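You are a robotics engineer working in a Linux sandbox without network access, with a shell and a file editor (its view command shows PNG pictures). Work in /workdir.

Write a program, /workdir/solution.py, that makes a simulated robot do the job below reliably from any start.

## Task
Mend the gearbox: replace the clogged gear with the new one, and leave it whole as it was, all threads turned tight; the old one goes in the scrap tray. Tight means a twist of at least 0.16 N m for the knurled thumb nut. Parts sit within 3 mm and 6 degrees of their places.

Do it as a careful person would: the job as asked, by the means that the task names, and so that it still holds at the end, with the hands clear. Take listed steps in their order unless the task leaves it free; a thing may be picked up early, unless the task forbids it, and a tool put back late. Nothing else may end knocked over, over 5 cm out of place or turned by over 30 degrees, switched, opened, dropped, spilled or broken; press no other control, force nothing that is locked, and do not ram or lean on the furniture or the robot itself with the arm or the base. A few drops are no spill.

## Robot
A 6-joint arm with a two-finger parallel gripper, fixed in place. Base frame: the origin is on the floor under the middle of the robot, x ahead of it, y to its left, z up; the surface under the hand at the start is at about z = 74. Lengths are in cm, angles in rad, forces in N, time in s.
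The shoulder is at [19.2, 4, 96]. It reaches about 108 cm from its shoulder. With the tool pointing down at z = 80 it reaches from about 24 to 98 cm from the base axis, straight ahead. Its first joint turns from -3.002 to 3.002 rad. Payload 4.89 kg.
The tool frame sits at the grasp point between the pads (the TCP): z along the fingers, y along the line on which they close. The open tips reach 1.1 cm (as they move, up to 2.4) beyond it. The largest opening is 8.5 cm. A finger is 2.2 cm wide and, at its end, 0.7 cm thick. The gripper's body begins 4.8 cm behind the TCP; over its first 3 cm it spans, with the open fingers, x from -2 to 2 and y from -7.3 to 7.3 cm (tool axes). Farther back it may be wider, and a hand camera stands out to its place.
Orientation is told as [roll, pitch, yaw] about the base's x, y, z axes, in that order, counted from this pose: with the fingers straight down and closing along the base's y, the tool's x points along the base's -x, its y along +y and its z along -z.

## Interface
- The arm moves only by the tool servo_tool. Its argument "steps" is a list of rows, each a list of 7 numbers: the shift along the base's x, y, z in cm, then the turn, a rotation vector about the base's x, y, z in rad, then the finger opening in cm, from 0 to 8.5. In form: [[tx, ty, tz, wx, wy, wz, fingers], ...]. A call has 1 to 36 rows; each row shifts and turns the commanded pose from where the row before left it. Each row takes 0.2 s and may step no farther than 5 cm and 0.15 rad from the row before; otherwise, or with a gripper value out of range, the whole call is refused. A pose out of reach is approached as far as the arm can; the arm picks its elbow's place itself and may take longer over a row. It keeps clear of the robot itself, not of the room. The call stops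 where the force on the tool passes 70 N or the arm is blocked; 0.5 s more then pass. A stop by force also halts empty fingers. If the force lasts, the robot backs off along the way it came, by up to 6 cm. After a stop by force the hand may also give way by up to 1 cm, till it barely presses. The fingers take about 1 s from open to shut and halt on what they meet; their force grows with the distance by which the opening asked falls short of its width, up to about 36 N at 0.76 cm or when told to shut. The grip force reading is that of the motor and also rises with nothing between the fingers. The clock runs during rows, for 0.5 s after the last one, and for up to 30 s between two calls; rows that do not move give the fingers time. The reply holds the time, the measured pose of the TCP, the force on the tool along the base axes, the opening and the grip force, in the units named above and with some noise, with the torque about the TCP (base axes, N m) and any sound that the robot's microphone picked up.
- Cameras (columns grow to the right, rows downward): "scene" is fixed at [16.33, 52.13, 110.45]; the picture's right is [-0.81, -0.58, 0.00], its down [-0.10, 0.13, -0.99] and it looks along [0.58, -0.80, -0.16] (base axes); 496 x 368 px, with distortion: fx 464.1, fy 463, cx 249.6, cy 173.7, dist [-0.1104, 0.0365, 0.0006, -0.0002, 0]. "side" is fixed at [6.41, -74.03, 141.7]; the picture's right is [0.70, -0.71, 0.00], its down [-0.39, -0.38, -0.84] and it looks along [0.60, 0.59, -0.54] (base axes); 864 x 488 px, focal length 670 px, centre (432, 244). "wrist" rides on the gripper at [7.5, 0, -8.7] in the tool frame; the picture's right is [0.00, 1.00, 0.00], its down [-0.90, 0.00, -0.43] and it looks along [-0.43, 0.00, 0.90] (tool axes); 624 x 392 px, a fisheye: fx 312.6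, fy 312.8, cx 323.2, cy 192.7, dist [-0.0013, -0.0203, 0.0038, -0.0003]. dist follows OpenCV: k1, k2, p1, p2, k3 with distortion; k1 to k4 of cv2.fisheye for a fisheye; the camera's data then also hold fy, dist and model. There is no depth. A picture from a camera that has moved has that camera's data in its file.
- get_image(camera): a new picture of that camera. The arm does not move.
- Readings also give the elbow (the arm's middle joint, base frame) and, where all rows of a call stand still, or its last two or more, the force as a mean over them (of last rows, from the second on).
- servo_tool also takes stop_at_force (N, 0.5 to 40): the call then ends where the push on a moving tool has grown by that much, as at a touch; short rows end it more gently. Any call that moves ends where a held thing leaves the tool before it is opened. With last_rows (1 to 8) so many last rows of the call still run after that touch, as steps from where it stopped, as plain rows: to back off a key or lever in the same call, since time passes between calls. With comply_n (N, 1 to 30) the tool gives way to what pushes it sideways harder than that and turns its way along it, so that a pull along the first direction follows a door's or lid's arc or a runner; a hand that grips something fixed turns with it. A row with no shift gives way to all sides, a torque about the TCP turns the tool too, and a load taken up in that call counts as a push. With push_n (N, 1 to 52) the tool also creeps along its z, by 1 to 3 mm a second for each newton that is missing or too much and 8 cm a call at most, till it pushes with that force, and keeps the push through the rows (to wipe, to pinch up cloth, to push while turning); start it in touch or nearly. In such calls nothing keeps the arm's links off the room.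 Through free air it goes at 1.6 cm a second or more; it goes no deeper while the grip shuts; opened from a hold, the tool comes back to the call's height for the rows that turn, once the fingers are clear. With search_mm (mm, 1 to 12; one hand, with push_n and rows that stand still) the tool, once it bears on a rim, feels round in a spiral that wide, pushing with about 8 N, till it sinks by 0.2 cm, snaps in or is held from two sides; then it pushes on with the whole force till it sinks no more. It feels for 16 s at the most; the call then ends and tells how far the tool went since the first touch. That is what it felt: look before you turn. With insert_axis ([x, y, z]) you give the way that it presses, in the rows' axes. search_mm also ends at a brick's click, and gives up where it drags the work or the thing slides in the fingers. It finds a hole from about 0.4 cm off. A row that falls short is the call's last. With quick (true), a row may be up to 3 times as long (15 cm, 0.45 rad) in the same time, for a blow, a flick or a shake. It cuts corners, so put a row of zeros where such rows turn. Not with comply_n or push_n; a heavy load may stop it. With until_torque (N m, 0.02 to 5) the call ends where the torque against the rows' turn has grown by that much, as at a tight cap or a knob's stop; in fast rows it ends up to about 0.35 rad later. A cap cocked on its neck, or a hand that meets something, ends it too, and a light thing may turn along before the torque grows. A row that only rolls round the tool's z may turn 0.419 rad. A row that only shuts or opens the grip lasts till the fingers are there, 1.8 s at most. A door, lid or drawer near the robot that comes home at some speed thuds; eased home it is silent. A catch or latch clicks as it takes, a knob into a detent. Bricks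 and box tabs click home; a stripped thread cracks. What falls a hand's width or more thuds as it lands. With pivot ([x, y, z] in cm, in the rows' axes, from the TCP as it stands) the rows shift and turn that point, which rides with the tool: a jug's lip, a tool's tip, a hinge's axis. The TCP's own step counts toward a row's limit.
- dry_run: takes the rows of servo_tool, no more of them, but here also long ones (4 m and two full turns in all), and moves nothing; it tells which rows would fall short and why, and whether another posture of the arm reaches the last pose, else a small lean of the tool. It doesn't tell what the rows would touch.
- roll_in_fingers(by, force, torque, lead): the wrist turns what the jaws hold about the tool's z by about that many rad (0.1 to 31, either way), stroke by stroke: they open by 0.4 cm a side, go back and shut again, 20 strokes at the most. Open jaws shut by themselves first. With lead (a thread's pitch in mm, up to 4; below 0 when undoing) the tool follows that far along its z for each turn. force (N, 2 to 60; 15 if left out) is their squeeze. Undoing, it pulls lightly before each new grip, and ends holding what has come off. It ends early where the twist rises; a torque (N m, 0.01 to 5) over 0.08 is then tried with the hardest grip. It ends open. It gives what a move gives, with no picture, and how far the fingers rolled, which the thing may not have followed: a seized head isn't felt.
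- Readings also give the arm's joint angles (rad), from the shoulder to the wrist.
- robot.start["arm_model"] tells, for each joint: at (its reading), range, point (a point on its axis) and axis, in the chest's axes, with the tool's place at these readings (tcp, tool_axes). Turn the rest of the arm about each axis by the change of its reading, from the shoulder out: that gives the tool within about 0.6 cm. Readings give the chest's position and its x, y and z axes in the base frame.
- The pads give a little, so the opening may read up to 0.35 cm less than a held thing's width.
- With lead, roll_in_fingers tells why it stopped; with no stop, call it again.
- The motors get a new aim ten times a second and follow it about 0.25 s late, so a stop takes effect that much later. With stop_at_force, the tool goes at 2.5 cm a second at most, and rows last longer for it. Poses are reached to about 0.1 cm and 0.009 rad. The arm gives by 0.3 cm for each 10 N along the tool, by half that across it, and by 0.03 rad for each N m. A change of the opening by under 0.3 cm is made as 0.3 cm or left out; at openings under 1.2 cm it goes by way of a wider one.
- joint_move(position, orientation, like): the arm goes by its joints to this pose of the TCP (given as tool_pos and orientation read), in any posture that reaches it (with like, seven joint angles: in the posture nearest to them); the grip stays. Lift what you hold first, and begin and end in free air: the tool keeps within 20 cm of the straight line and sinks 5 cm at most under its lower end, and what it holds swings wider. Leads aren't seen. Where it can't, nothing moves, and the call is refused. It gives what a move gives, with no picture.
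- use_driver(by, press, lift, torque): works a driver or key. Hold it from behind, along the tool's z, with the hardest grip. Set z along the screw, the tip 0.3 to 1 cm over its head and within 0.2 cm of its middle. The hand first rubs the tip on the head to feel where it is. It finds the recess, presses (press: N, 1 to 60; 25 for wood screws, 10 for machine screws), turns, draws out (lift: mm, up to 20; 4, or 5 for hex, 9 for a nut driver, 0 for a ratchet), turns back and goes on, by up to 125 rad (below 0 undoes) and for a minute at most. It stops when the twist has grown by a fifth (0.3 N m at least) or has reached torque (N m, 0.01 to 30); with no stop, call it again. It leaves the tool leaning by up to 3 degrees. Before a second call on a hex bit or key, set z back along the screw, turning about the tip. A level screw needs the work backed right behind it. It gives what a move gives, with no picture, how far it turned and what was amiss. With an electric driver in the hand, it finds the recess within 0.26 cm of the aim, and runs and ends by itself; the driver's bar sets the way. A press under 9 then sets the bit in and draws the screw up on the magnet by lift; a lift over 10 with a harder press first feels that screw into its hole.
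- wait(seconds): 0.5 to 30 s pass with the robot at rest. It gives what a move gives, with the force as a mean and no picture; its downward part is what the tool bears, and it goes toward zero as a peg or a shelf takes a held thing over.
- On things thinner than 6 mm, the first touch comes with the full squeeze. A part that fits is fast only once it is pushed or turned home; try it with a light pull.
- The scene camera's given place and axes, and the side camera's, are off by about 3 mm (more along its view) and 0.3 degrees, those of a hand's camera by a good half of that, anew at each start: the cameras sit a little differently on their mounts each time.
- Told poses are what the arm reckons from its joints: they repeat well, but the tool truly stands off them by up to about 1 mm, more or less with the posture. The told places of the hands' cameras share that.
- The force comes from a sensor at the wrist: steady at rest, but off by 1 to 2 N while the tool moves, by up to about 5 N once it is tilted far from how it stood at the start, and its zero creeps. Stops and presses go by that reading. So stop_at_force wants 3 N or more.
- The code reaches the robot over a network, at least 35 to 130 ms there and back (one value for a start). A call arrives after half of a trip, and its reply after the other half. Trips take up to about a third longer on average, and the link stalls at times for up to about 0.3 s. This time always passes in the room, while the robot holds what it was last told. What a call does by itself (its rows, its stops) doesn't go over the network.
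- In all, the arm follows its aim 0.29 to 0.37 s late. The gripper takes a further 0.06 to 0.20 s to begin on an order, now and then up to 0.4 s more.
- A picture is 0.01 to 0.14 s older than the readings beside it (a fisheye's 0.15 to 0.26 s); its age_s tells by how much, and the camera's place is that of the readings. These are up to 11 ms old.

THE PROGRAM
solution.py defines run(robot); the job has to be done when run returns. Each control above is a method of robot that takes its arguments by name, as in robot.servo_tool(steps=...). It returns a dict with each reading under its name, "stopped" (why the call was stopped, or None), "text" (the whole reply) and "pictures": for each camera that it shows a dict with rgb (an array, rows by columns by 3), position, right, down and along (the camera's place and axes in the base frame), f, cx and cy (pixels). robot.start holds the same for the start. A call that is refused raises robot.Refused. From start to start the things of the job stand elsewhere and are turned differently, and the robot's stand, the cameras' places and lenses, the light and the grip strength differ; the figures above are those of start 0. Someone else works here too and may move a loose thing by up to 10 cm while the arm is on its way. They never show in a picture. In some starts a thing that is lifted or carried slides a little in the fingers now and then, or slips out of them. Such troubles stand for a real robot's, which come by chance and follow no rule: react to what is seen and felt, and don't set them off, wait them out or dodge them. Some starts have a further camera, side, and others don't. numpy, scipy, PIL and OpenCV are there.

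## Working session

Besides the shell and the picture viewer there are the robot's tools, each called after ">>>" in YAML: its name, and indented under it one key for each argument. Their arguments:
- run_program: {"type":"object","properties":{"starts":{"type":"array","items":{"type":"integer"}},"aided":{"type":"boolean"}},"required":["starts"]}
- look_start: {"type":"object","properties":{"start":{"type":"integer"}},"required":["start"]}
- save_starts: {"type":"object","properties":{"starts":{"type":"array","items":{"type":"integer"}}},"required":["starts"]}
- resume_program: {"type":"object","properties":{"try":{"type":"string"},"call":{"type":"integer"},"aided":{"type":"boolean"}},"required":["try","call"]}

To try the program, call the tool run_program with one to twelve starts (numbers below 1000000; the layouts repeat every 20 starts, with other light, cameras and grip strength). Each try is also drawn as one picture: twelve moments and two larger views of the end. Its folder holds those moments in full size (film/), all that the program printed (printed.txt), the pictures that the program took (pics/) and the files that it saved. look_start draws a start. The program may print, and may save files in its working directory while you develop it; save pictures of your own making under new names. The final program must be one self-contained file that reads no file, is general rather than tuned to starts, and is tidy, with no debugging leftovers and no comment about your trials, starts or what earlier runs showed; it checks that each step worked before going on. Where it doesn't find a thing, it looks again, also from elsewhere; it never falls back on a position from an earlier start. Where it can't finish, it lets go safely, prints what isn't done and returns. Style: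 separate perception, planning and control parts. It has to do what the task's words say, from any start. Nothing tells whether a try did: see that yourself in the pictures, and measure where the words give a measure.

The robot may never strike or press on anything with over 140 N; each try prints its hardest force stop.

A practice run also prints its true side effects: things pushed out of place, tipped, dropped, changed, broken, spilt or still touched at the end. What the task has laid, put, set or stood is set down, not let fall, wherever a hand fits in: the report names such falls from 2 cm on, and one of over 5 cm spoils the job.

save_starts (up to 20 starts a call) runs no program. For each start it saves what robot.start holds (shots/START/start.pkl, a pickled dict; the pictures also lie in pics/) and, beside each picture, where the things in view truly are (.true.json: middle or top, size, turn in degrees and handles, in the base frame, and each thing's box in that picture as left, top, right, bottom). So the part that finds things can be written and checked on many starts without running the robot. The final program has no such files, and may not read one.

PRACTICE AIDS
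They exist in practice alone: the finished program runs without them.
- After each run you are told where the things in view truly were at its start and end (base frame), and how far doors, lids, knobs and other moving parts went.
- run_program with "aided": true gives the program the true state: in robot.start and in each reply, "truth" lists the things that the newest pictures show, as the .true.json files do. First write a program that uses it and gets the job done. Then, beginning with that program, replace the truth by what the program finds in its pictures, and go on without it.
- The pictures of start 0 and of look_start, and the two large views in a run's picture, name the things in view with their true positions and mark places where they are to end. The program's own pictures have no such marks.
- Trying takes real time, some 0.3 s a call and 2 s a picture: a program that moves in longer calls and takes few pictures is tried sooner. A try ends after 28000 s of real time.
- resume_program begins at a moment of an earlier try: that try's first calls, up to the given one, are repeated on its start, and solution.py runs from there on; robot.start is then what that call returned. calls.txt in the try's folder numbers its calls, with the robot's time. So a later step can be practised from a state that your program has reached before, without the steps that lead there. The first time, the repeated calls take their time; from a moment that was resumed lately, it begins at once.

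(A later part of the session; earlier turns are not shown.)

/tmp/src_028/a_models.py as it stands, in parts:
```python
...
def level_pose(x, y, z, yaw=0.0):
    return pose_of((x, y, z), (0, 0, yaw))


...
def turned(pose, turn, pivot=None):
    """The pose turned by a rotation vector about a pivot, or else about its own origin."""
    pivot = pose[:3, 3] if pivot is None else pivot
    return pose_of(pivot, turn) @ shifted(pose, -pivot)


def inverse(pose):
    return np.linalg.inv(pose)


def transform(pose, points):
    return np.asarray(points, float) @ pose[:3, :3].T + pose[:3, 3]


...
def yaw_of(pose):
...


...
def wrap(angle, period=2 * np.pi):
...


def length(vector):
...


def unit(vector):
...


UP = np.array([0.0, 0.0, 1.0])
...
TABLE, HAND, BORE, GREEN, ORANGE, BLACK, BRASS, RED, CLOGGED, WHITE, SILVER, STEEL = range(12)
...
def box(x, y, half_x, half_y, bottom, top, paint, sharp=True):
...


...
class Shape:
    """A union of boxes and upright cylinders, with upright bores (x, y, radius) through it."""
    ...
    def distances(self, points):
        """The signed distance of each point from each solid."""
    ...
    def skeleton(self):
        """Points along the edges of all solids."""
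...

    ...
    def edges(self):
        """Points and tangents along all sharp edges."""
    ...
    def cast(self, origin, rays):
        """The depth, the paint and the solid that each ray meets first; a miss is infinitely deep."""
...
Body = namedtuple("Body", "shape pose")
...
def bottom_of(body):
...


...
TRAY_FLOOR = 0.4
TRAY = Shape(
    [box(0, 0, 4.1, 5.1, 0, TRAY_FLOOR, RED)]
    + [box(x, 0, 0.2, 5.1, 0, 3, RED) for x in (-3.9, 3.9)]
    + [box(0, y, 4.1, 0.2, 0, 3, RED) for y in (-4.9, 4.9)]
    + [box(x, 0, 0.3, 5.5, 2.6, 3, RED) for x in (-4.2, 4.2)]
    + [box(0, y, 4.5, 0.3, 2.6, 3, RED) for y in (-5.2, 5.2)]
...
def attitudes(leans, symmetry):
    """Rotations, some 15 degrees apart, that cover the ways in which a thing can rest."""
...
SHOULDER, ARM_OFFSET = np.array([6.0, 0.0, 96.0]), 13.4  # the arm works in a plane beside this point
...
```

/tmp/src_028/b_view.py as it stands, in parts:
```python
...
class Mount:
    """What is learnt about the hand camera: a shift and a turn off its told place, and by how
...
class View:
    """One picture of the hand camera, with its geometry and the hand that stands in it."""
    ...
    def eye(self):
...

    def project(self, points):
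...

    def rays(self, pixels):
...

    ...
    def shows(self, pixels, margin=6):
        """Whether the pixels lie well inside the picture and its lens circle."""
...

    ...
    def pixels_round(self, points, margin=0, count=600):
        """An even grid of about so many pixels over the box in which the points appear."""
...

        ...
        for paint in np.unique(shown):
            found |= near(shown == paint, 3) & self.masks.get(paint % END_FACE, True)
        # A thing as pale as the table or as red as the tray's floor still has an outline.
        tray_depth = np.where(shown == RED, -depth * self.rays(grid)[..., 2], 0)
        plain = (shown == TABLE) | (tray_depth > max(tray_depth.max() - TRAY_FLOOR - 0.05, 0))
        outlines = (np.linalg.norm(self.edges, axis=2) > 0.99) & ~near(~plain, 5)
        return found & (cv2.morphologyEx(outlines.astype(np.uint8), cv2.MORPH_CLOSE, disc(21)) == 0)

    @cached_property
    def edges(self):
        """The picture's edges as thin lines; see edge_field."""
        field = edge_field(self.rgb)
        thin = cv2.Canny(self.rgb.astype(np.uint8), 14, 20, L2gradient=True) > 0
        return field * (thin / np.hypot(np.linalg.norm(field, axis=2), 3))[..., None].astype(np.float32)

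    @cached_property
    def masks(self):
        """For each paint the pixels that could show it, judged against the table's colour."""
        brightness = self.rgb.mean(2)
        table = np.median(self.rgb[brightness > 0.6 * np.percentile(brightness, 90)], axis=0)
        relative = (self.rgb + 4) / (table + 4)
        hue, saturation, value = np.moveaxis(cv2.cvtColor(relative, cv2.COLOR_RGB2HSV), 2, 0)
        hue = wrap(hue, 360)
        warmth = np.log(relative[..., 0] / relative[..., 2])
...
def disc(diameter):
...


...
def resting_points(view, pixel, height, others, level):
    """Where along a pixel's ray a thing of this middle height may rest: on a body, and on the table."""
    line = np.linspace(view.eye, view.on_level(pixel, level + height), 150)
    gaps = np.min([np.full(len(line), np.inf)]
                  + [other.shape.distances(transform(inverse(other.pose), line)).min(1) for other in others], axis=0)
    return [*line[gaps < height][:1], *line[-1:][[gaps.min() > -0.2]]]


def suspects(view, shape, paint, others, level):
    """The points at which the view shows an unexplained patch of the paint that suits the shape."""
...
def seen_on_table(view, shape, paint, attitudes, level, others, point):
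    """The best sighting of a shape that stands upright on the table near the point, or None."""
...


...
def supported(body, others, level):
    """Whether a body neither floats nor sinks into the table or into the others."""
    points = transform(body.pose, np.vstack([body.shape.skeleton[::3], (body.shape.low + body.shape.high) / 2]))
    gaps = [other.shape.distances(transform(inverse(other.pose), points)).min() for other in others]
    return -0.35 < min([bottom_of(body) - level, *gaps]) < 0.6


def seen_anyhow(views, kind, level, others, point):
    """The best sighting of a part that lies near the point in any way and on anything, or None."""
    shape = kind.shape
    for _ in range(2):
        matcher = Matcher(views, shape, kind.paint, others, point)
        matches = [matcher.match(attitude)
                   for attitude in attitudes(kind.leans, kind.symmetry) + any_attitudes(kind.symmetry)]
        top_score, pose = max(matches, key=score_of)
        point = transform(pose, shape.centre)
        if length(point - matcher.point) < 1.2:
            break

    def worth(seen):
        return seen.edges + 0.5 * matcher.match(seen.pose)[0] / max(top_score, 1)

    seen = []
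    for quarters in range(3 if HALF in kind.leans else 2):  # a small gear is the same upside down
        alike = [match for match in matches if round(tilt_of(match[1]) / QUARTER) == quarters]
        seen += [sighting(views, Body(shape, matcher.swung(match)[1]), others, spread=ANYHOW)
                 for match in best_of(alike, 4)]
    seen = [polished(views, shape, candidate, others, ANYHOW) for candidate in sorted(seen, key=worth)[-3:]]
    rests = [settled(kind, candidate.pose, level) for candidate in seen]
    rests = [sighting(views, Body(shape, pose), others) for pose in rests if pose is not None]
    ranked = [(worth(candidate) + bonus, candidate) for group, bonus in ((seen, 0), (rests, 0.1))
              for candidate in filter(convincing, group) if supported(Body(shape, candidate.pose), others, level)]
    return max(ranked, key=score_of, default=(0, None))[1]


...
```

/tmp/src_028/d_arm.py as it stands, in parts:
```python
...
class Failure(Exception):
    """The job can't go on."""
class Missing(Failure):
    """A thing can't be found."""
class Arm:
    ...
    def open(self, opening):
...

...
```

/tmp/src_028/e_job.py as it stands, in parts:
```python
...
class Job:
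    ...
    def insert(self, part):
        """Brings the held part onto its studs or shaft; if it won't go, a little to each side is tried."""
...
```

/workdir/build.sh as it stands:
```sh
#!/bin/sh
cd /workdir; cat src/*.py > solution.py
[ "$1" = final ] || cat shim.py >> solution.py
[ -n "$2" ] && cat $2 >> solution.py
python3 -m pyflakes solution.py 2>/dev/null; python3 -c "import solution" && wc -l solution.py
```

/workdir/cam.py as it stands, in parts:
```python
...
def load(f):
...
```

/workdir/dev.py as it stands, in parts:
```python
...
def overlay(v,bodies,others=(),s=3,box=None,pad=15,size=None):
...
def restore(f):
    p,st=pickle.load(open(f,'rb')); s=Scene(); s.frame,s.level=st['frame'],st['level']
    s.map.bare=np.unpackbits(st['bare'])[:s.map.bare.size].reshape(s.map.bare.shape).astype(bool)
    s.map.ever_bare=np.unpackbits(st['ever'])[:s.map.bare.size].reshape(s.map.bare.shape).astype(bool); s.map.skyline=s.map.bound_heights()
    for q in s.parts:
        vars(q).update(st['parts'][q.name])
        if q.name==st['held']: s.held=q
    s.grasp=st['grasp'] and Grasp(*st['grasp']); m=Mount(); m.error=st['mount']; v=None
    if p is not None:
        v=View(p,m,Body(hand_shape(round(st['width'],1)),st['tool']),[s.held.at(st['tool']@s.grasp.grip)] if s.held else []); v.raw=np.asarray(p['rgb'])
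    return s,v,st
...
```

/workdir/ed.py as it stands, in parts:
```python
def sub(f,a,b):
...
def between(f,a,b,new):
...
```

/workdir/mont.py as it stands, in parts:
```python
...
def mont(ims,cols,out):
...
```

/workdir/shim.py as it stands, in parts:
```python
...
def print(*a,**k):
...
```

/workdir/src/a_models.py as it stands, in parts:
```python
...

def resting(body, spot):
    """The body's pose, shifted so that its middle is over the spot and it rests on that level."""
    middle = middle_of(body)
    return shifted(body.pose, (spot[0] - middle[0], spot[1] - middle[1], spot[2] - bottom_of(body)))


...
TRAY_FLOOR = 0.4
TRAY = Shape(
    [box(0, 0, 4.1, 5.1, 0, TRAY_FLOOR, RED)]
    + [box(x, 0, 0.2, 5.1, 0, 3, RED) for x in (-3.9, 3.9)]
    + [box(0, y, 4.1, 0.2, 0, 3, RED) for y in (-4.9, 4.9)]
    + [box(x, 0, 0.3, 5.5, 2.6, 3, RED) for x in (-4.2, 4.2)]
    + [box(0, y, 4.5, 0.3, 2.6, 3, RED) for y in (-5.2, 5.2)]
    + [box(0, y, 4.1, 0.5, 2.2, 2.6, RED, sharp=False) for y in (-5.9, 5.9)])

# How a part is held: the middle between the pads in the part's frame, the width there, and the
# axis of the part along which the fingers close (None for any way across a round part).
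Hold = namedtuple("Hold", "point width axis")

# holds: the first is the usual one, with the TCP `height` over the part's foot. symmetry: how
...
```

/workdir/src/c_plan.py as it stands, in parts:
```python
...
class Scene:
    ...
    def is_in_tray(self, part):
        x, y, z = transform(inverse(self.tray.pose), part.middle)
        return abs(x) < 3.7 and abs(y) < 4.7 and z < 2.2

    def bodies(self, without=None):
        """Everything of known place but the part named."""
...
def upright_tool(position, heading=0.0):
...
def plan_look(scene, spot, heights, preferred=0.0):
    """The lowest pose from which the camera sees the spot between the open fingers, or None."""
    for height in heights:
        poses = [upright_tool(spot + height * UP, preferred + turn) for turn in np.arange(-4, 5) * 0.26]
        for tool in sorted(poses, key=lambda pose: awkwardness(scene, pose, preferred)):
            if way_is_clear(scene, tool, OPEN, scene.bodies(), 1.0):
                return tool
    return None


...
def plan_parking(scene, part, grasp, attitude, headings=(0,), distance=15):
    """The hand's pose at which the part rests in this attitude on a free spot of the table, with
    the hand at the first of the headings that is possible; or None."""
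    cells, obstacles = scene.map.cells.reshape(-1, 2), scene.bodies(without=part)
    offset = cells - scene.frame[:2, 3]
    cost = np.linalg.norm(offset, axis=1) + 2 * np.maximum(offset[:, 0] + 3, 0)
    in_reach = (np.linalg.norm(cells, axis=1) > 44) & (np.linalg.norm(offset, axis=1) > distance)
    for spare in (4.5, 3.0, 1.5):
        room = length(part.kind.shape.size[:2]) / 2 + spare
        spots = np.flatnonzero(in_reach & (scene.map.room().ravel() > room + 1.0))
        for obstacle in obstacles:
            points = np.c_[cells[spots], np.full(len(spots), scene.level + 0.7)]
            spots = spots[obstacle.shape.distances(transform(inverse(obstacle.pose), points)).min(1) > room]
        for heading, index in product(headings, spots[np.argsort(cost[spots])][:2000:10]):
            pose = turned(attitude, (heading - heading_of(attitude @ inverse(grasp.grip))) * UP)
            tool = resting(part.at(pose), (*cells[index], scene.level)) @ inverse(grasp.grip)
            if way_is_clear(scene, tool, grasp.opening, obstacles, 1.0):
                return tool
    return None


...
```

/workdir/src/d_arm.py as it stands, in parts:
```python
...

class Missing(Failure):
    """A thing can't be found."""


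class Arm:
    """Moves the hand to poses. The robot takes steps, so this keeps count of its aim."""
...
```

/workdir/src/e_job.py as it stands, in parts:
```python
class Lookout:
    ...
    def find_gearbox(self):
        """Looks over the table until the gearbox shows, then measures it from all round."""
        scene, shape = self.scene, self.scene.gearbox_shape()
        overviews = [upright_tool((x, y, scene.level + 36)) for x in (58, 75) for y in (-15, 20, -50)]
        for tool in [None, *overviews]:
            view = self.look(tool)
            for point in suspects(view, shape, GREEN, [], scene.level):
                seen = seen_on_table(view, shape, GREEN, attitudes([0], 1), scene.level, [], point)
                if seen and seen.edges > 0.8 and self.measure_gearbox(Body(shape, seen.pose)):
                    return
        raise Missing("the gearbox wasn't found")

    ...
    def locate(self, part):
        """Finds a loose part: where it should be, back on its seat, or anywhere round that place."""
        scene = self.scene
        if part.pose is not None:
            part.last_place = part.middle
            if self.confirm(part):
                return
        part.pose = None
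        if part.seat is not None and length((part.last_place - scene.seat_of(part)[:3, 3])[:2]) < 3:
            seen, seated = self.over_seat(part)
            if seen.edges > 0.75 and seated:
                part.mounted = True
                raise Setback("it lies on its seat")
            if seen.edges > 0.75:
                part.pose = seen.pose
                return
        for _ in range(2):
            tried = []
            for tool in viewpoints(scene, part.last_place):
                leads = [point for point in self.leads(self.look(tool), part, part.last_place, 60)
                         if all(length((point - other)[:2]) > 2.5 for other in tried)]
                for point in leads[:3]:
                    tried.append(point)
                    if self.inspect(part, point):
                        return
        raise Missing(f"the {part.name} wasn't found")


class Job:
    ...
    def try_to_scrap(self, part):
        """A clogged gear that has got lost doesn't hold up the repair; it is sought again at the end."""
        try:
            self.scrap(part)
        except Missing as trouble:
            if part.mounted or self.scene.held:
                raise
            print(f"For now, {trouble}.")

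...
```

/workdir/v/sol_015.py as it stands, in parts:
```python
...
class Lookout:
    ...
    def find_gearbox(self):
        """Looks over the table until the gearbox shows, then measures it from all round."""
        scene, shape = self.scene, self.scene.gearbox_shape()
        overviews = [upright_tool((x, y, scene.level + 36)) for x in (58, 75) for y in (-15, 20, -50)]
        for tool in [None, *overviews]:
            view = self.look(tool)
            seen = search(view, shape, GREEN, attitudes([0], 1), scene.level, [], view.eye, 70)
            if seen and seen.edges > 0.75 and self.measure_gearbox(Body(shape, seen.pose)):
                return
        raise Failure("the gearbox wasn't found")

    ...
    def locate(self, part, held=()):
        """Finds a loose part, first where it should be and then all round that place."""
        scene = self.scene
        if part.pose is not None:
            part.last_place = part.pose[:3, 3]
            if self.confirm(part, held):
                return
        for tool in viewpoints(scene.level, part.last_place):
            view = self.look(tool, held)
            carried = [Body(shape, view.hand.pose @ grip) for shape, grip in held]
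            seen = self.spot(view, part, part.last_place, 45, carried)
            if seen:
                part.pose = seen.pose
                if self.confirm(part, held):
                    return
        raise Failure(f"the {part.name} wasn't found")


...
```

View /workdir/v/tray.png

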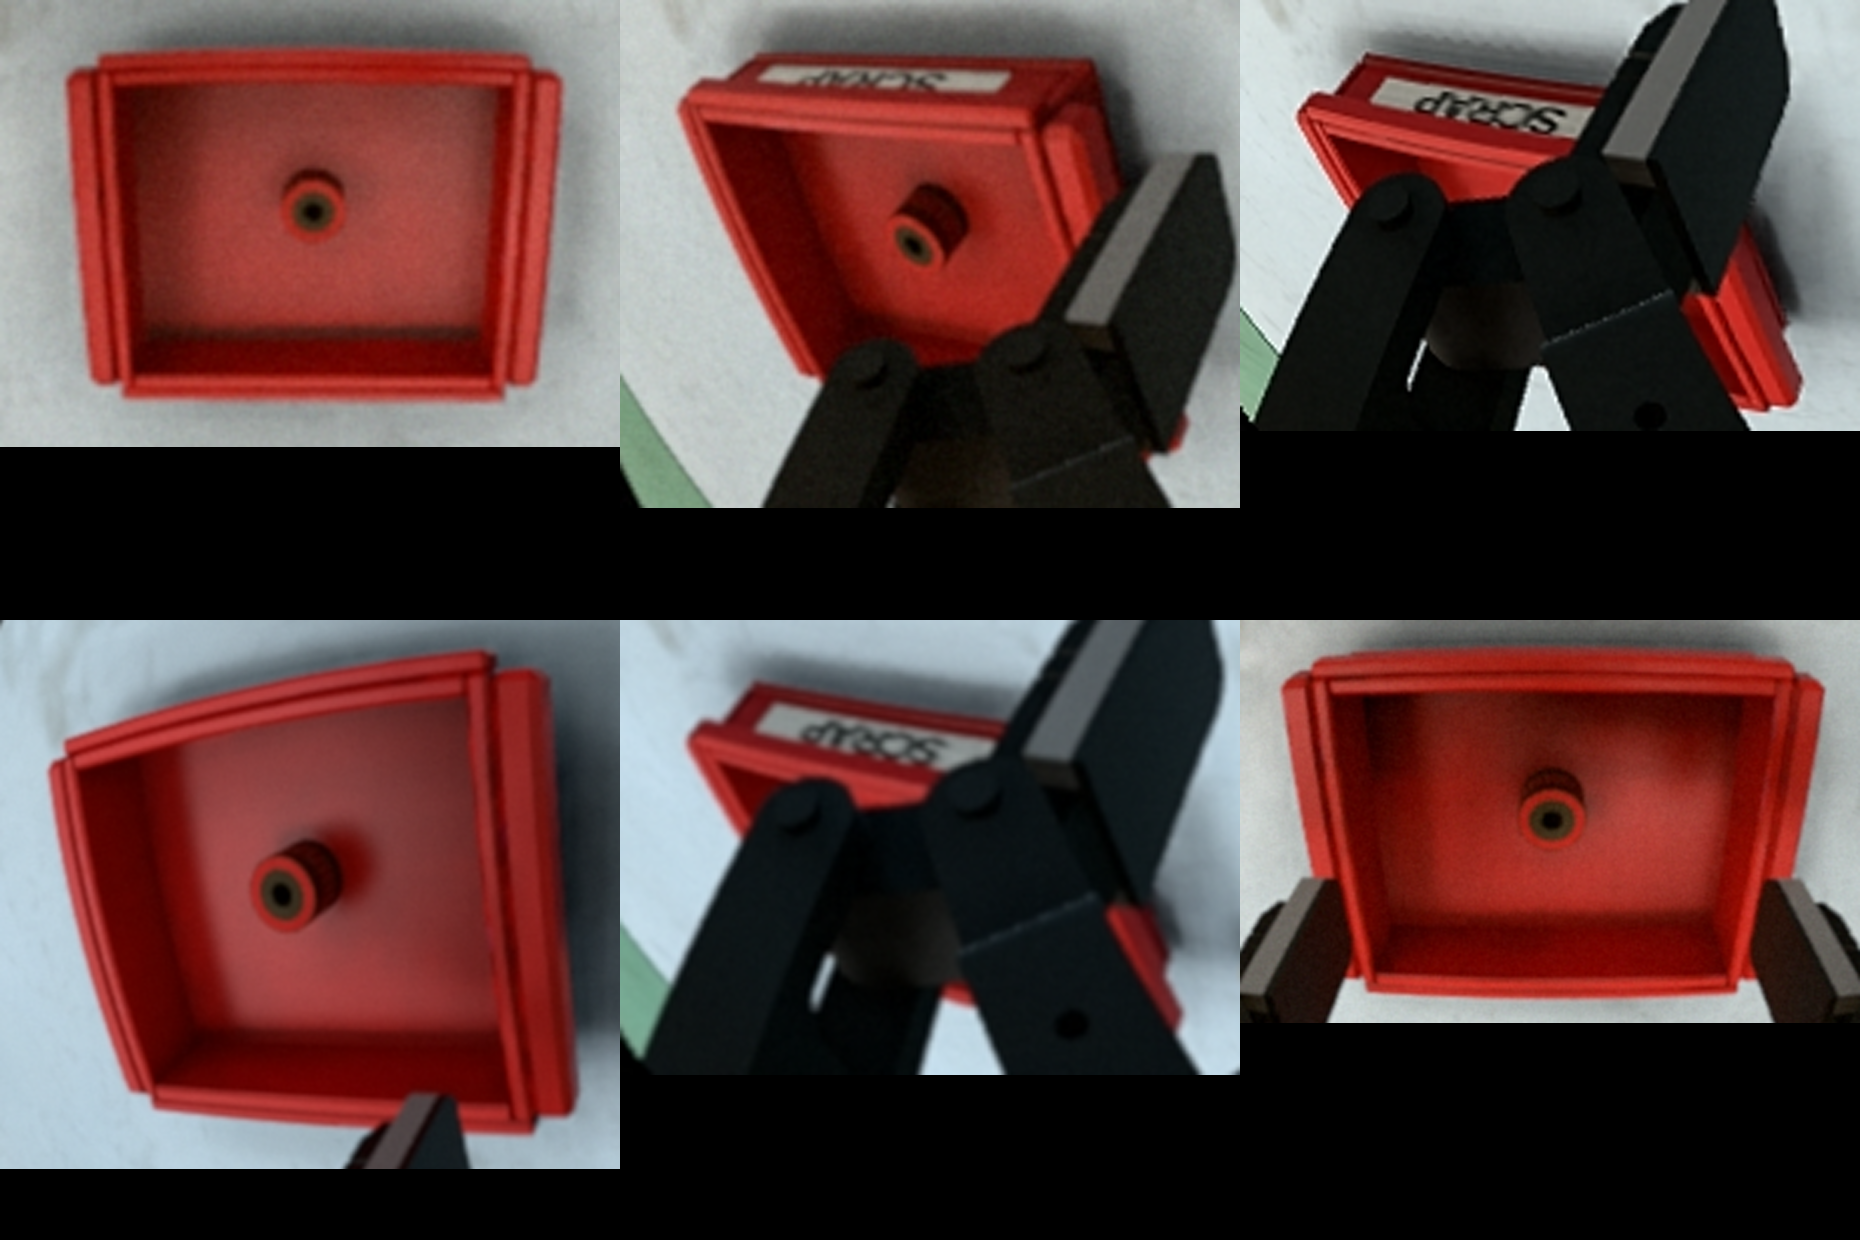

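```bash
cd /workdir && cat > /tmp/tf.py <<'EOF'
import sys; sys.path.insert(0,'/workdir')
from dev import *
from scipy.optimize import minimize
def tray(P):
    wx,wy,h,lx,ly,l0,l1,hx,hy,h0,h1=P
    return Shape([box(0,0,wx,wy,0,h,RED),box(0,0,lx,ly,l0,l1,RED),box(0,0,hx,hy,h0,h1,RED)])
P0=np.array([4.5,5.5,3.0,4.85,5.75,2.4,2.8,4.4,6.5,2.3,2.7])
data=[]; seen=set()
for f in sorted(glob.glob('/workdir/runs/027_start1*/p*.pkl')):
    p,st=pickle.load(open(f,'rb'))
    if st['frame'] is None or st['left']==15: continue
    T=level_pose(np.round(st['frame'][0,3])+6,np.round(st['frame'][1,3])-30,74)
    tp=st['parts']['scrap tray']['pose']
    if tp is None or length((tp-T)[:2,3])>1.3: continue
    v=View(p,Mount(),None); px=v.project(transform(T,TRAY.hull))
    if v.shows(px).mean()<.7 or length(v.eye-T[:3,3])>43: continue
    key=tuple(np.round((v.eye-T[:3,3])/4).astype(int))+(int(f[-12:-9])%3,)
    if key in seen: continue
    seen.add(key)
    s,v,st=restore(f); 
    T=level_pose(*(st['frame'][:2,3]+(6,-30)),st['level'])
    pix=v.pixels_round(transform(T,TRAY.hull),margin=15,count=10**6)
    d,paint,own=v.cast(pix,[Body(tray(P0),T)]+s.bodies(without=s.tray))
    img=np.zeros(v.raw.shape[:2],np.uint8); img[pix[own==0,1],pix[own==0,0]]=1
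    oth=np.zeros_like(img); oth[pix[own>0,1],pix[own>0,0]]=1; oth=cv2.dilate(oth,disc(25))
    band=(cv2.dilate(img,disc(15))>0)&(cv2.erode(img,disc(13))==0)&(oth==0)
    pix=pix[band[pix[:,1],pix[:,0]]]
    rgb=v.rgb[pix[:,1],pix[:,0]]
    # share of red: by green level against local table
    g=v.rgb[...,1]; loc=cv2.dilate(g,disc(7)); red=v.masks[RED]
    lab=(red[pix[:,1],pix[:,0]]&(g<.55*loc+8)[pix[:,1],pix[:,0]])|(cv2.erode(red.astype(np.uint8),disc(5))>0)[pix[:,1],pix[:,0]]
    if len(pix)>200: data.append((transform(inverse(T),v.eye),v.rays(pix[::2])@T[:3,:3],lab[::2],f))
print(len(data),sum(len(d[1]) for d in data))
def cost(P):
    S=tray(P); return np.mean([np.mean(np.isfinite(S.cast(e,r)[0])!=l) for e,r,l,_ in data])
P=P0.copy(); c=cost(P); print(c)
for step in (.2,.1,.05,.025):
    imp=True
    while imp:
        imp=False
        for j in range(len(P)):
            for sg in (1,-1):
                Q=P.copy(); Q[j]+=sg*step; c2=cost(Q)
                if c2<c-1e-6: P,c,imp=Q,c2,True
    print(step,round(c,4),P)
EOF
time python3 /tmp/tf.py
```

```text
53 116907
0.08974279809384368
0.2 0.0686 [4.3  5.5  2.8  4.85 5.55 2.6  2.8  4.4  6.3  1.9  2.7 ]
0.1 0.0584 [4.4  5.5  2.9  4.85 5.45 2.6  2.9  4.4  6.4  2.2  2.7 ]
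0.05 0.0571 [4.4  5.5  2.85 4.85 5.4  2.6  2.9  4.4  6.35 2.05 2.75]
0.025 0.056 [4.375 5.525 2.875 4.825 5.425 2.55  2.925 4.35  6.35  2.025 2.75 ]
real	0m19.633s
user	0m19.678s
sys	0m0.394s
```

```bash
cd /workdir && cat >> /tmp/tf.py <<'EOF'
ims=[]
for e,r,l,f in data[::4][:12]:
    s,v,st=restore(f); T=level_pose(*(st['frame'][:2,3]+(6,-30)),st['level'])
    ims.append(overlay(v,[Body(tray(P),T)],s.bodies(without=s.tray),s=5,size=460))
mont(ims,4,'/workdir/v/tray.png')
EOF
python3 /tmp/tf.py | tail -1
```

```text
0.025 0.056 [4.375 5.525 2.875 4.825 5.425 2.55  2.925 4.35  6.35  2.025 2.75 ]
```

View /workdir/v/tray.png

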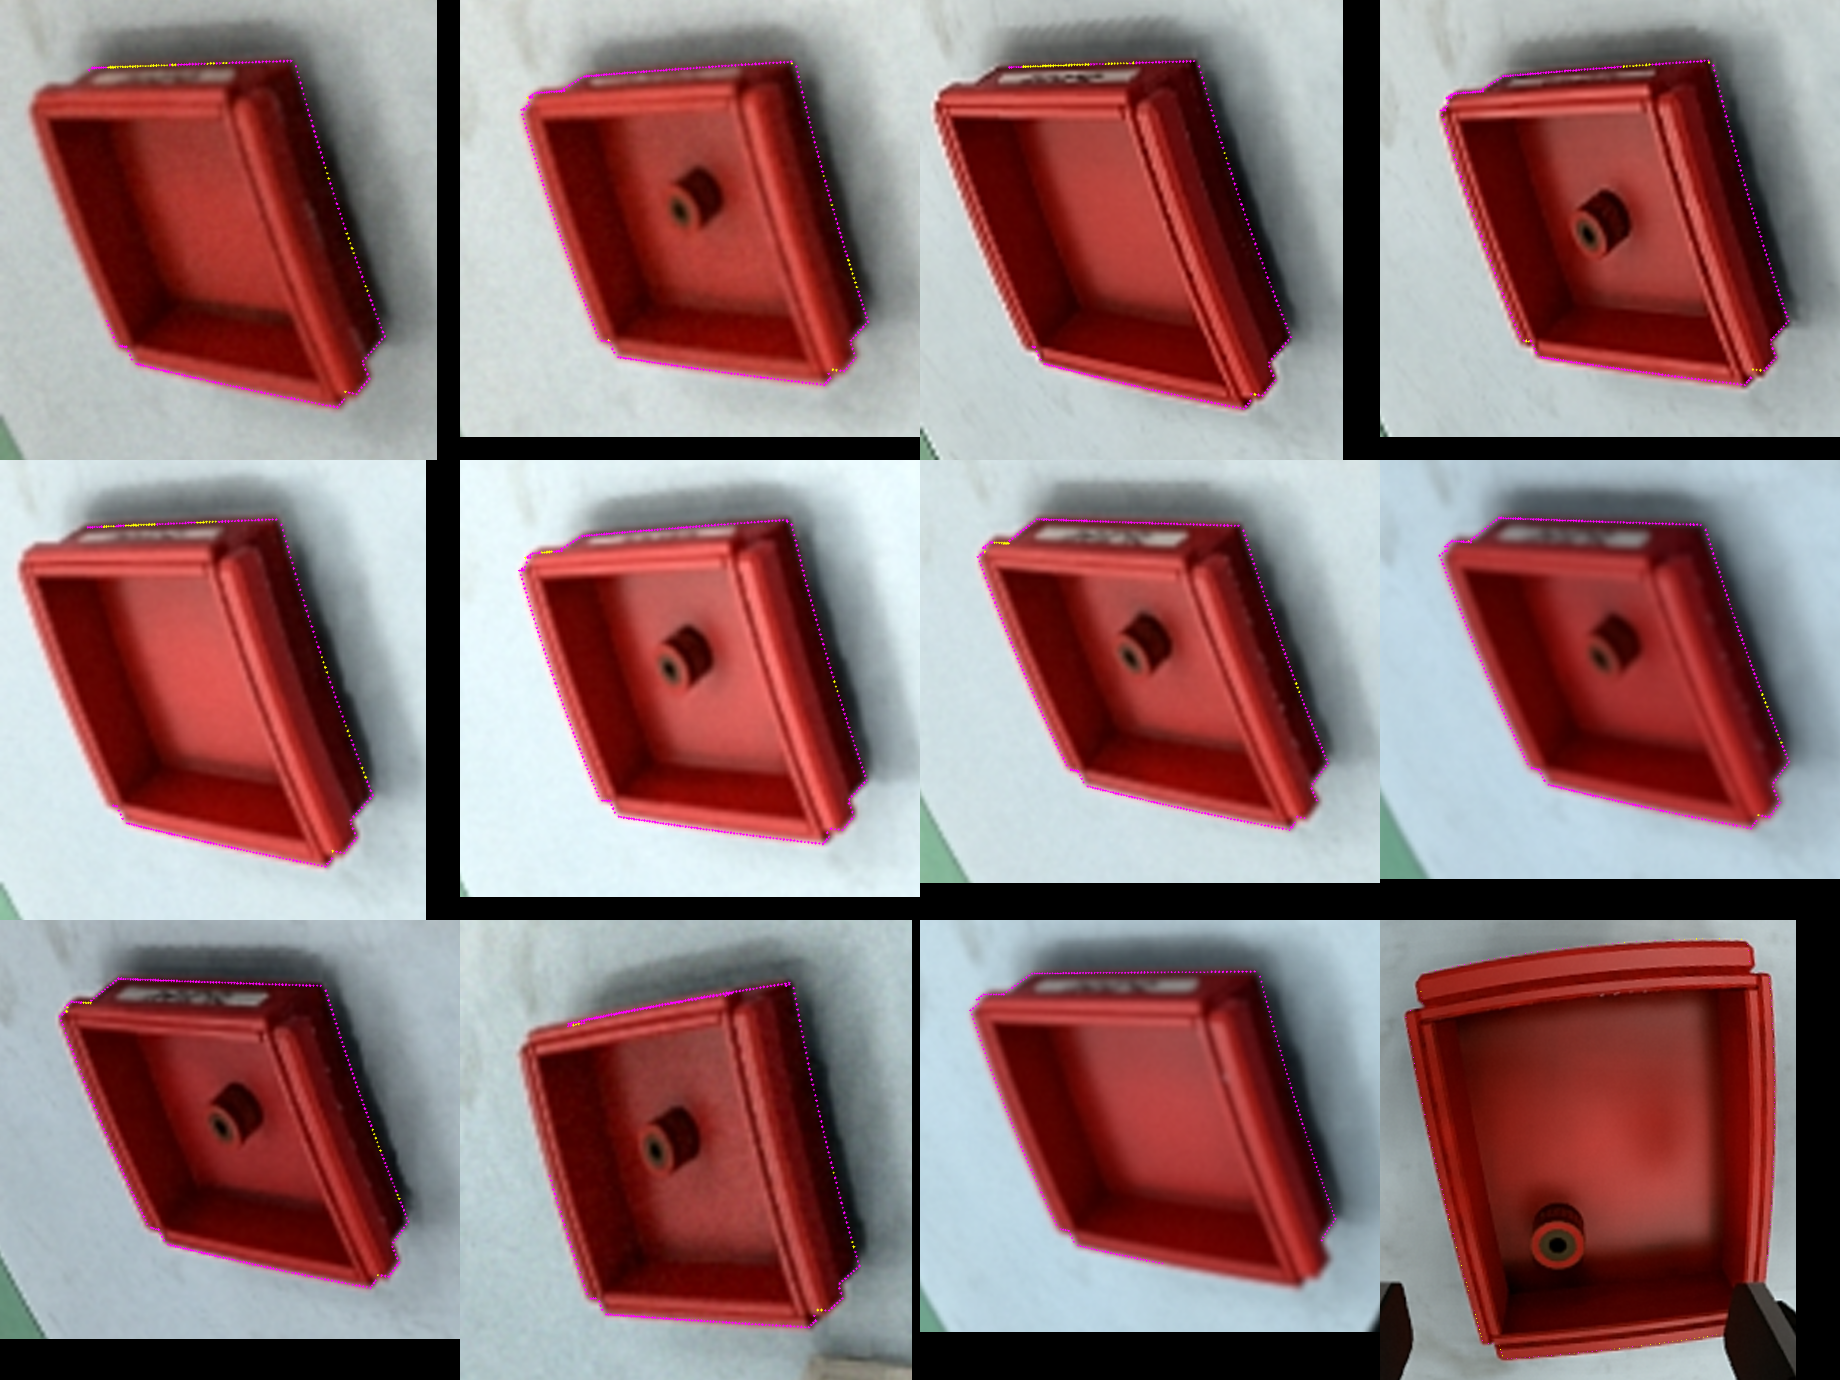

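```bash
cd /workdir && cat > /tmp/tv2.py <<'EOF'
import sys; sys.path.insert(0,'/workdir')
from dev import *
ims=[]
for f in ['027_start100/p020','027_start103/p022','027_start100/p021']:
    s,v,st=restore(f'/workdir/runs/{f}.pkl')
    T=level_pose(*(st['frame'][:2,3]+(6,-30)),st['level']); k=4
    im=cv2.resize(v.raw[:,:,::-1].astype(np.uint8),None,fx=k,fy=k,interpolation=cv2.INTER_CUBIC)
    for (hx,hy,z,c) in [(4.1,5.1,3,(255,255,0)),(4.5,5.5,3,(0,255,0)),(4.1,5.1,.4,(255,0,0))]:
        cs=[(-hx,-hy,z),(hx,-hy,z),(hx,hy,z),(-hx,hy,z)]
        for a,b in zip(cs,cs[1:]+cs[:1]):
            for p in v.project(transform(T,np.linspace(a,b,25))): cv2.circle(im,tuple(np.round((p+.5)*k).astype(int)),2,c,-1)
    a=np.clip(v.project(transform(T,TRAY.hull)),0,(623,391)); box=[*np.maximum(a.min(0)-20,0).astype(int),*(a.max(0)+20).astype(int)]
    im=im[box[1]*k:box[3]*k,box[0]*k:box[2]*k]; sc=650/max(im.shape[:2]); ims.append(cv2.resize(im,None,fx=sc,fy=sc,interpolation=cv2.INTER_AREA))
mont(ims,3,'/workdir/v/tray.png')
EOF
python3 /tmp/tv2.py
```

```text
(no output)
```

View /workdir/v/tray.png

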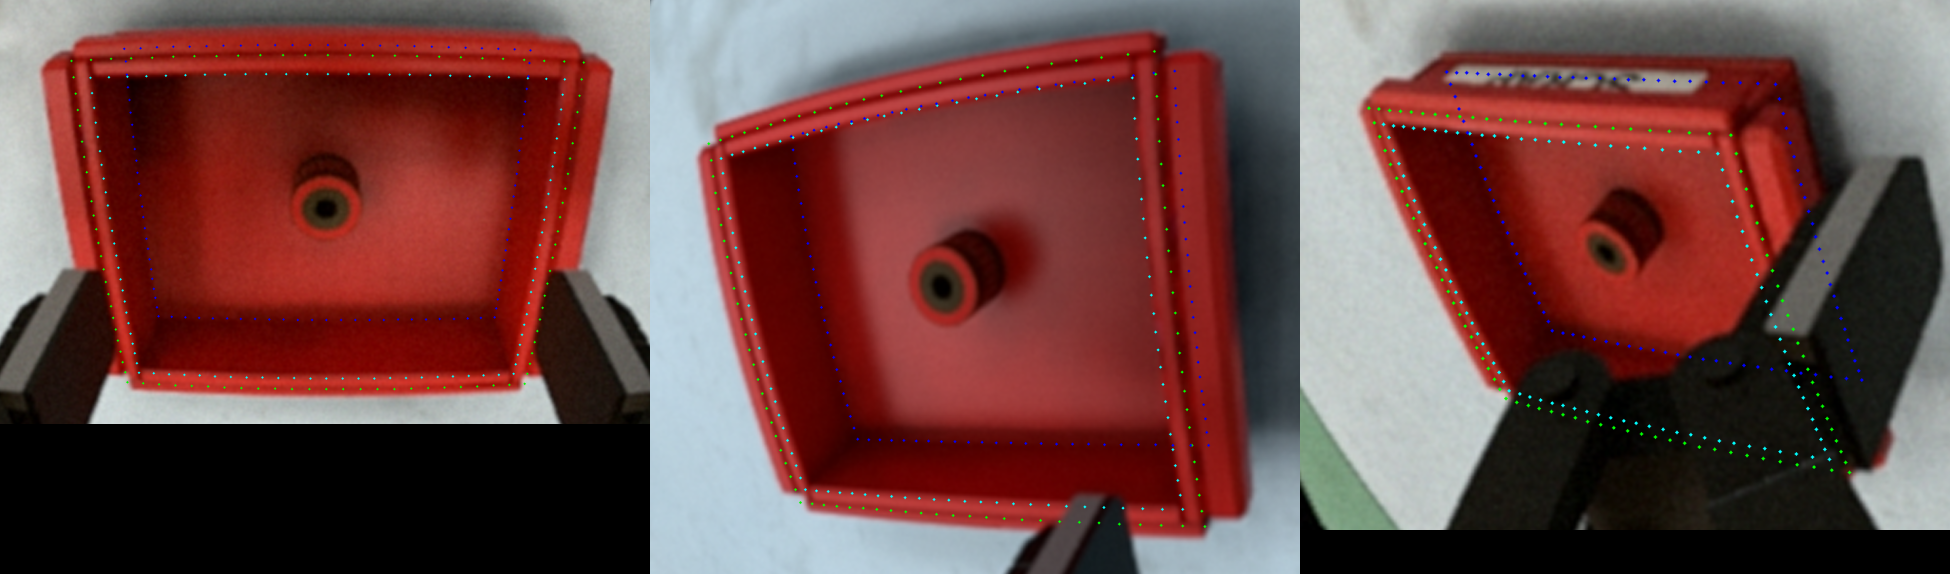

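```bash
cd /workdir && cat ed.py && cat > /tmp/e1.py <<'EOF'
import sys; sys.path.insert(0,'/workdir')
from ed import *
between('a','TRAY = Shape(','\n\n\n# How a part is held','''TRAY = Shape(
    [box(0, 0, 4.45, 5.5, 0, TRAY_FLOOR, RED)]
    + [box(x, 0, 0.175, 5.5, 0, 2.95, RED) for x in (-4.275, 4.275)]
    + [box(0, y, 4.45, 0.2, 0, 2.95, RED) for y in (-5.3, 5.3)]
    + [box(x, 0, 0.22, 5.43, 2.55, 2.92, RED) for x in (-4.62, 4.62)]
    + [box(0, y, 4.36, 0.46, 2.05, 2.75, RED) for y in (-5.9, 5.9)])''')
sub('a','''    @cached_property
    def hull(self):''','''    @cached_property
    def filling(self):
        """Points that are spread evenly through the inside."""
        points = self.centre + self.size * np.random.default_rng(0).uniform(-0.5, 0.5, (1000, 3))
        return points[self.distances(points).min(1) < 0]

    @cached_property
    def hull(self):''')
sub('a','''def resting(body, spot):''','''def clearance(points, bodies):
    """The distance of each point from the nearest of the bodies; below zero inside of one."""
    return np.min([np.full(len(points), np.inf)]
                  + [body.shape.distances(transform(inverse(body.pose), points)).min(1) for body in bodies], axis=0)


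def resting(body, spot):''')
sub('b','''    gaps = np.min([np.full(len(line), np.inf)]
                  + [other.shape.distances(transform(inverse(other.pose), line)).min(1) for other in others], axis=0)
''','''    gaps = clearance(line, others)
''')
between('b','''    points = transform(body.pose, np.vstack([body.shape.skeleton[::3]''','\n\n\ndef seen_anyhow','''    edges, inside = (clearance(transform(body.pose, points), others)
                     for points in (body.shape.skeleton[::3], body.shape.filling))
    return -0.35 < min(bottom_of(body) - level, edges.min()) < 0.6 and (inside < -0.05).mean() < 0.1''')
sub('c','abs(x) < 3.7 and abs(y) < 4.7 and z < 2.2','abs(x) < 4.1 and abs(y) < 5.1 and z < 2.2')
sub('c','''        for obstacle in obstacles:
            points = np.c_[cells[spots], np.full(len(spots), scene.level + 0.7)]
            spots = spots[obstacle.shape.distances(transform(inverse(obstacle.pose), points)).min(1) > room]
''','''        spots = spots[clearance(np.c_[cells[spots], np.full(len(spots), scene.level + 0.7)], obstacles) > room]
''')
between('c','''    """The lowest pose from which the camera sees''','''        for tool in sorted(poses''','''    """The lowest pose from which the camera sees the spot between the open fingers, or None.

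    Where it can't stand upright over the spot, the hand leans back towards the robot."""
    back = unit(np.cross(spot - SHOULDER, UP))
    for lean, height in product((0, 0.35, 0.7), heights):
        poses = [turned(upright_tool(spot + height * UP, preferred + turn), lean * back, spot)
                 for turn in np.arange(-4, 5) * 0.26]
''')
sub('d','''class Missing(Failure):
    """A thing can't be found."""


''','')
sub('e','raise Missing("the gearbox','raise Failure("the gearbox')
sub('e','raise Missing(f"the {part.name} wasn','raise Failure(f"the {part.name} wasn')
sub('e','except Missing as trouble','except Failure as trouble')
EOF
python3 /tmp/e1.py && diff -r /tmp/src_028 src | grep -c '^[<>]' && ./build.sh && cat t9.py t11.py
```

```text
def sub(f,a,b):
    f='/workdir/'+(f if '.' in f else {'a':'src/a_models.py','b':'src/b_view.py','c':'src/c_plan.py','d':'src/d_arm.py','e':'src/e_job.py'}[f])
    s=open(f).read(); assert s.count(a)==1,(f,s.count(a),a); open(f,'w').write(s.replace(a,b))
def between(f,a,b,new):
    f='/workdir/'+(f if '.' in f else {'a':'src/a_models.py','b':'src/b_view.py','c':'src/c_plan.py','d':'src/d_arm.py','e':'src/e_job.py'}[f])
    s=open(f).read(); assert s.count(a)==1,(f,s.count(a),a); i=s.index(a); j=s.index(b,i+len(a)) if b else len(s); open(f,'w').write(s[:i]+new+s[j:])
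58
1970 solution.py
"""re-run seen_anyhow on the logged 3-view sets"""
from dev import *
import re
def sets(pat):
    for d in sorted(glob.glob(f'runs/{pat}')):
        f=d+'/log.txt' if os.path.exists(d+'/log.txt') else d+'/printed.txt'; name=None
        for l in open(f):
            m=re.search(r'leads (.*?):',l)
            if m: name=m[1]
            m=re.search(r'p(\d+) anyhow (\d) views at \[(.*?)\]: (.*)',l)
            if m and name!='scrap tray': yield d,int(m[1]),int(m[2]),np.array(m[3].split(),float),name,m[4]
def truth(st,name):
    key={'large gear':'reduction','fan bracket':'fan','first thumb nut':'nut','second thumb nut':'nut'}.get(name,name)
    return [(np.array(t['centre']),t['tilt']) for t in st['truth'] if key in t['name']]
if __name__=='__main__':
  only=set(sys.argv[2:])
  for d,p,n,pt,name,old in sets(sys.argv[1]):
    if only and f'{d.split("start")[1]}:{p}' not in only: continue
    R=[restore(f'{d}/p{k:03d}.pkl') for k in range(p-n+1,p+1)]; s=R[-1][0]; q=[x for x in s.parts if x.name==name][0]
    t=time.time(); r=seen_anyhow([x[1] for x in R],q.kind,s.level,s.bodies(without=q),pt)
    tr=sum([truth(x[2],name) for x in R],[]); tr=min(tr,key=lambda x:length(x[0]-pt)) if tr else None
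    near=tr is not None and length(tr[0]-pt)<4.5
    out='None' if r is None else f'err {length(middle_of(q.at(r.pose))-tr[0]) if tr else -1:.2f} tilt {np.degrees(tilt_of(r.pose)):.0f} e {r.edges:.2f} c {r.colour:.2f}'
    print(d[5:],p,name[:12],'|',f'true tilt {tr[1]}' if near else 'not there','|',out,f'| {time.time()-t:.0f}s','| old',old[-28:-6] if old[0]=='[' else None,flush=True)
"""recall of leads for a part that is being sought (pose unknown), false leads per picture"""
from dev import *
import collections
KEY={'large gear':'reduction','fan bracket':'fan','first thumb nut':'nut','second thumb nut':'nut'}
hit=collections.Counter(); miss=collections.defaultdict(list); false=collections.Counter(); N=collections.Counter(); seen=collections.Counter(); fl=collections.defaultdict(list)
for f in sorted(sum([glob.glob(f'runs/{p}/p*.pkl') for p in sys.argv[1].split(',')],[])):
    st=pickle.load(open(f,'rb'))[1]
    if st['held'] or st['frame'] is None or 'locate' not in st['caller']: continue
    nm=[n for n,p in st['parts'].items() if p['pose'] is None and not p['mounted'] and n in st['step']]
    if not nm or (len(sys.argv)>2 and sys.argv[2] not in nm[0]): continue
    seen[f[:-9],nm[0]]+=1
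    if seen[f[:-9],nm[0]]>30: continue
    s,v,st=restore(f); q=[x for x in s.parts if x.name==nm[0]][0]; key=KEY.get(q.name,q.name); B=s.bodies(without=q)
    known=[x.middle for x in s.parts if x.pose is not None]+[middle_of(x.at(s.seat_of(x))) for x in s.parts if x.mounted]
    tr=[np.array(t['centre']) for t in st['truth'] if key in t['name'] and 'centre' in t]
    tr=[t for t in tr if key!='nut' or all(length(t-k)>.7 for k in known)]
    L=[p for p in suspects(v,q.kind.shape,q.kind.paint,B,s.level) if s.map.skyline[s.map.under(p)]<5]; N[key]+=1
    for t in tr:
        pts=t+np.array([[0,0,0],[.8,0,0],[-.8,0,0],[0,.8,0],[0,-.8,0]])
        if not v.shows(v.project(t[None]),25)[0] or (v.cast(v.project(pts),B)[0]<length(t-v.eye)-.5).any() or length(t-v.eye)>45: continue
        if any(length((p-t)[:2])<3 for p in L): hit[key]+=1
        else: miss[key].append(f[5:-4].replace('_start','/'))
    F=[p for p in L if not any(length((p-t)[:2])<4 for t in tr)]; false[key]+=len(F); fl[key]+=[(f[5:-4].replace('_start','/'),*np.round(p-s.frame[:3,3]).astype(int).tolist()) for p in F]
for k in N: print(k,'pics',N[k],'hit',hit[k],'miss',len(miss[k]),' '.join(miss[k][:24]),'false',false[k])
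pickle.dump(fl,open('/tmp/fl.pkl','wb'))
```

```bash
cd /workdir && python3 - <<'EOF'
from ed import *
sub('dev.py',"""    s.grasp=st['grasp'] and Grasp""","""    if s.frame is not None and s.tray.pose is not None and os.environ.get('FIXTRAY'):
        T=level_pose(*(s.frame[:2,3]+(6,-30)),s.level)
        if length((s.tray.pose-T)[:2,3])<1.4: s.tray.pose=T
    s.grasp=st['grasp'] and Grasp""")
EOF
cat > /tmp/tt.py <<'EOF'
import sys; sys.path.insert(0,'/workdir')
from dev import *
E=[]
for f in sorted(glob.glob('/workdir/runs/027_start1*/p*.pkl')):
    p,st=pickle.load(open(f,'rb'))
    if st['frame'] is None or not ('scrap' in st['step'] or 'tray' in st['step'] or st['left']==15): continue
    T=level_pose(*(st['frame'][:2,3]+(6,-30)),st['level'])
    v=View(p,Mount(),None); px=v.project(transform(T,TRAY.hull))
    if v.shows(px).mean()<.7 or v.eye[2]<95: continue
    s,v,st=restore(f); o=s.bodies(without=s.tray)
    L=sorted(suspects(v,TRAY,RED,o,s.level),key=lambda p:length(p-T[:3,3]))[:1]
    r=L and seen_on_table(v,TRAY,RED,attitudes([0],2),s.level,o,L[0])
    if not r: print(f[-22:],'none',len(L)); continue
    E.append([*(r.pose-T)[:2,3],wrap(yaw_of(r.pose),np.pi),r.edges,r.colour])
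    if length(E[-1][:2])>.2 or r.edges<.85: print(f[-22:],np.round(v.eye-T[:3,3]),np.round(E[-1],2))
E=np.array(E); print(len(E),E.mean(0),E.std(0))
EOF
python3 /tmp/tt.py | tail -20; FIXTRAY=1 python3 t9.py '028*' 47:91 51:77
```

```text
38 [-0.002  0.009 -0.001  0.946  0.992] [0.022 0.016 0.003 0.012 0.002]
028_start47 91 clogged gear | not there | None | 4s | old ilt 2.05 e 0.80 c 0.99
028_start51 77 clogged gear | not there | None | 5s | old ilt 1.66 e 0.74 c 1.00
```

```bash
cd /workdir && (FIXTRAY=1 python3 t9.py '028*' > /tmp/t9_028.txt &  FIXTRAY=1 python3 t9.py '024*' > /tmp/t9_024.txt; wait); cat /tmp/t9_028.txt /tmp/t9_024.txt | wc -l; cat /tmp/t9_028.txt /tmp/t9_024.txt | awk -F'|' '{ there=($2!~/not there/); none=($3~/None/); split($3,a," "); if((there&&none)||(!there&&!none)||(there&&!none&&a[2]>0.4)) print }'
```

```text
Still running in the background as job /tmp/bash_jobs.1000/0b5f48211d67 (pid 7517).
```

```bash
cd /workdir && cat lg.py; python3 lg.py 028_start44 445 870 'confirm|touch|grip|tw |pull' | cut -c1-210 | head -60
```

```text
import sys,re
d,a,b=sys.argv[1],float(sys.argv[2]),float(sys.argv[3]); t=0
for l in open(f'runs/{d}/log.txt'):
    l=re.sub(r'( tw [-0-9.]+ ?(stop)?)+','',l.rstrip()); m=re.match(r'\[([\d.]+)\]',l)
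    if m: t=float(m[1])
    if a<=t<=b and not l.startswith('   in hand') and not (len(sys.argv)>4 and re.search(sys.argv[4],l)):
        l=re.sub(r'(\d\.\d\d)\d',r'\1',l); l=re.sub(r' +',' ',l).replace(' thumb nut',' nut').replace('[ ','[').replace(', ',',')
        print(l[:175])
[451.4] DROP fan bracket at [56.44,-21.35,91.58] None of: [3.66,-2.26] chest position: [0.01,0.01,95.99] chest axes: [[1.0,0.0,0.0],[0.0,1.0,0.0],[0.0,0.0,1.0]]
[452.6] == s06 take off the fan bracket
 p18 leads fan bracket: [[61.6,-15.0,74.7],[69.4,-49.5,76.5]] [([62.0,-16.1,75.4],32.0,9)]
 p21 anyhow 3 views at [61.32 -14.66 74.67]: None cpu 50
 p24 anyhow 3 views at [69.16 -53.33 74.67]: None cpu 22
 p25 leads fan bracket: [[61.5,-14.9,74.7],[73.4,-48.0,74.7]] [([62.0,-16.1,75.4],32.0,9)]
 p28 anyhow 3 views at [69.67 -51.86 74.86]: None cpu 16
 p29 leads fan bracket: [[61.7,-14.8,74.7],[69.7,-54.9,75.3]] [([62.0,-16.1,75.4],32.0,9)]
 p32 anyhow 3 views at [69.09 -54.40 74.67]: None cpu 14
 p33 leads fan bracket: [[61.9,-15.2,74.7],[31.7,-49.7,74.7]] [([62.0,-16.1,75.4],32.0,9)]
 p35 leads fan bracket: [[61.6,-15.1,74.7],[70.0,-54.9,74.7]] [([62.0,-16.1,75.4],32.0,9)]
 p36 leads fan bracket: [[61.9,-15.5,74.7],[73.7,-48.4,74.7]] [([62.0,-16.1,75.4],32.0,9)]
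 p37 leads fan bracket: [[61.4,-14.6,74.7],[95.4,-35.6,74.7],[92.7,-0.8,74.7]] [([62.0,-16.1,75.4],32.0,9)]
 p39 leads fan bracket: [[61.5,-14.7,74.7],[30.4,-28.9,74.7],[29.7,-39.2,74.7],[31.6,14.7,74.7]] [([62.0,-16.1,75.4],32.0,9)]
 p43 leads fan bracket: [[61.9,-14.8,74.7]] [([62.0,-16.1,75.4],32.0,9)]
 p44 leads fan bracket: [[61.5,-14.9,74.7],[29.7,-20.2,74.7],[69.7,-54.6,75.2]] [([62.0,-16.1,75.4],32.0,9)]
 p46 leads fan bracket: [[61.4,-14.9,74.7]] [([62.0,-16.1,75.4],32.0,9)]
 p47 leads fan bracket: [[74.2,-48.6,74.7],[92.3,-13.9,74.7]] [([62.0,-16.1,75.4],32.0,9)]
 p49 leads fan bracket: [[61.6,-15.0,74.7],[69.8,-49.1,76.3]] [([62.0,-16.1,75.4],32.0,9)]
 p52 anyhow 3 views at [61.30 -14.64 74.67]: [62.05 -16.04 74.67] yaw -0.98 tilt 0.00 e 0.60 c 0.91 cpu 20
[768.7] located fan bracket [62.05 -16.04 74.67] yaw -0.98 tilt 0.00 [([62.0,-16.1,75.4],32.0,9)]
 p53 spot fan bracket: [62.11 -16.10 74. ] yaw 2.15 tilt 0.00 e 0.71 c 0.92
 p54 leads fan bracket: [[61.6,-15.0,74.7],[73.0,-49.2,74.7]] [([62.0,-16.1,75.4],32.0,9)]
 p57 anyhow 3 views at [61.39 -14.81 74.67]: [62.12 -16.05 74.67] yaw 2.17 tilt 0.00 e 0.56 c 0.92 cpu 22
[824.1] located fan bracket [62.12 -16.05 74.67] yaw 2.17 tilt 0.00 [([62.0,-16.1,75.4],32.0,9)]
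take off the fan bracket: it had to be drawn into the open first
[865.8] == s07 take off the fan bracket
 p58 leads fan bracket: [[60.7,-13.6,74.7],[69.2,-52.3,74.7],[77.1,35.7,74.7]] [([60.9,-14.1,75.2],32.0,7)]
 p61 anyhow 3 views at [60.61 -13.6 74.67]: [60.89 -14.07 75.23] yaw -0.99 tilt 0.11 e 0.88 c 0.93 cpu 9
```

```bash
cd /workdir && cat > /tmp/sv.py <<'EOF'
import sys; sys.path.insert(0,'/workdir')
from dev import *
d=sys.argv[1]; ims=[]
for k in sys.argv[2:]:
    s,v,st=restore(f'/workdir/runs/{d}/p{int(k):03d}.pkl'); ims.append(np.ascontiguousarray(v.raw[:,:,::-1]).astype(np.uint8))
mont(ims,3,'/workdir/v/a.png')
EOF
python3 /tmp/sv.py 028_start44 19 20 21 50 51 52; cat /tmp/t9_028.txt | wc -l
```

```text
82
```

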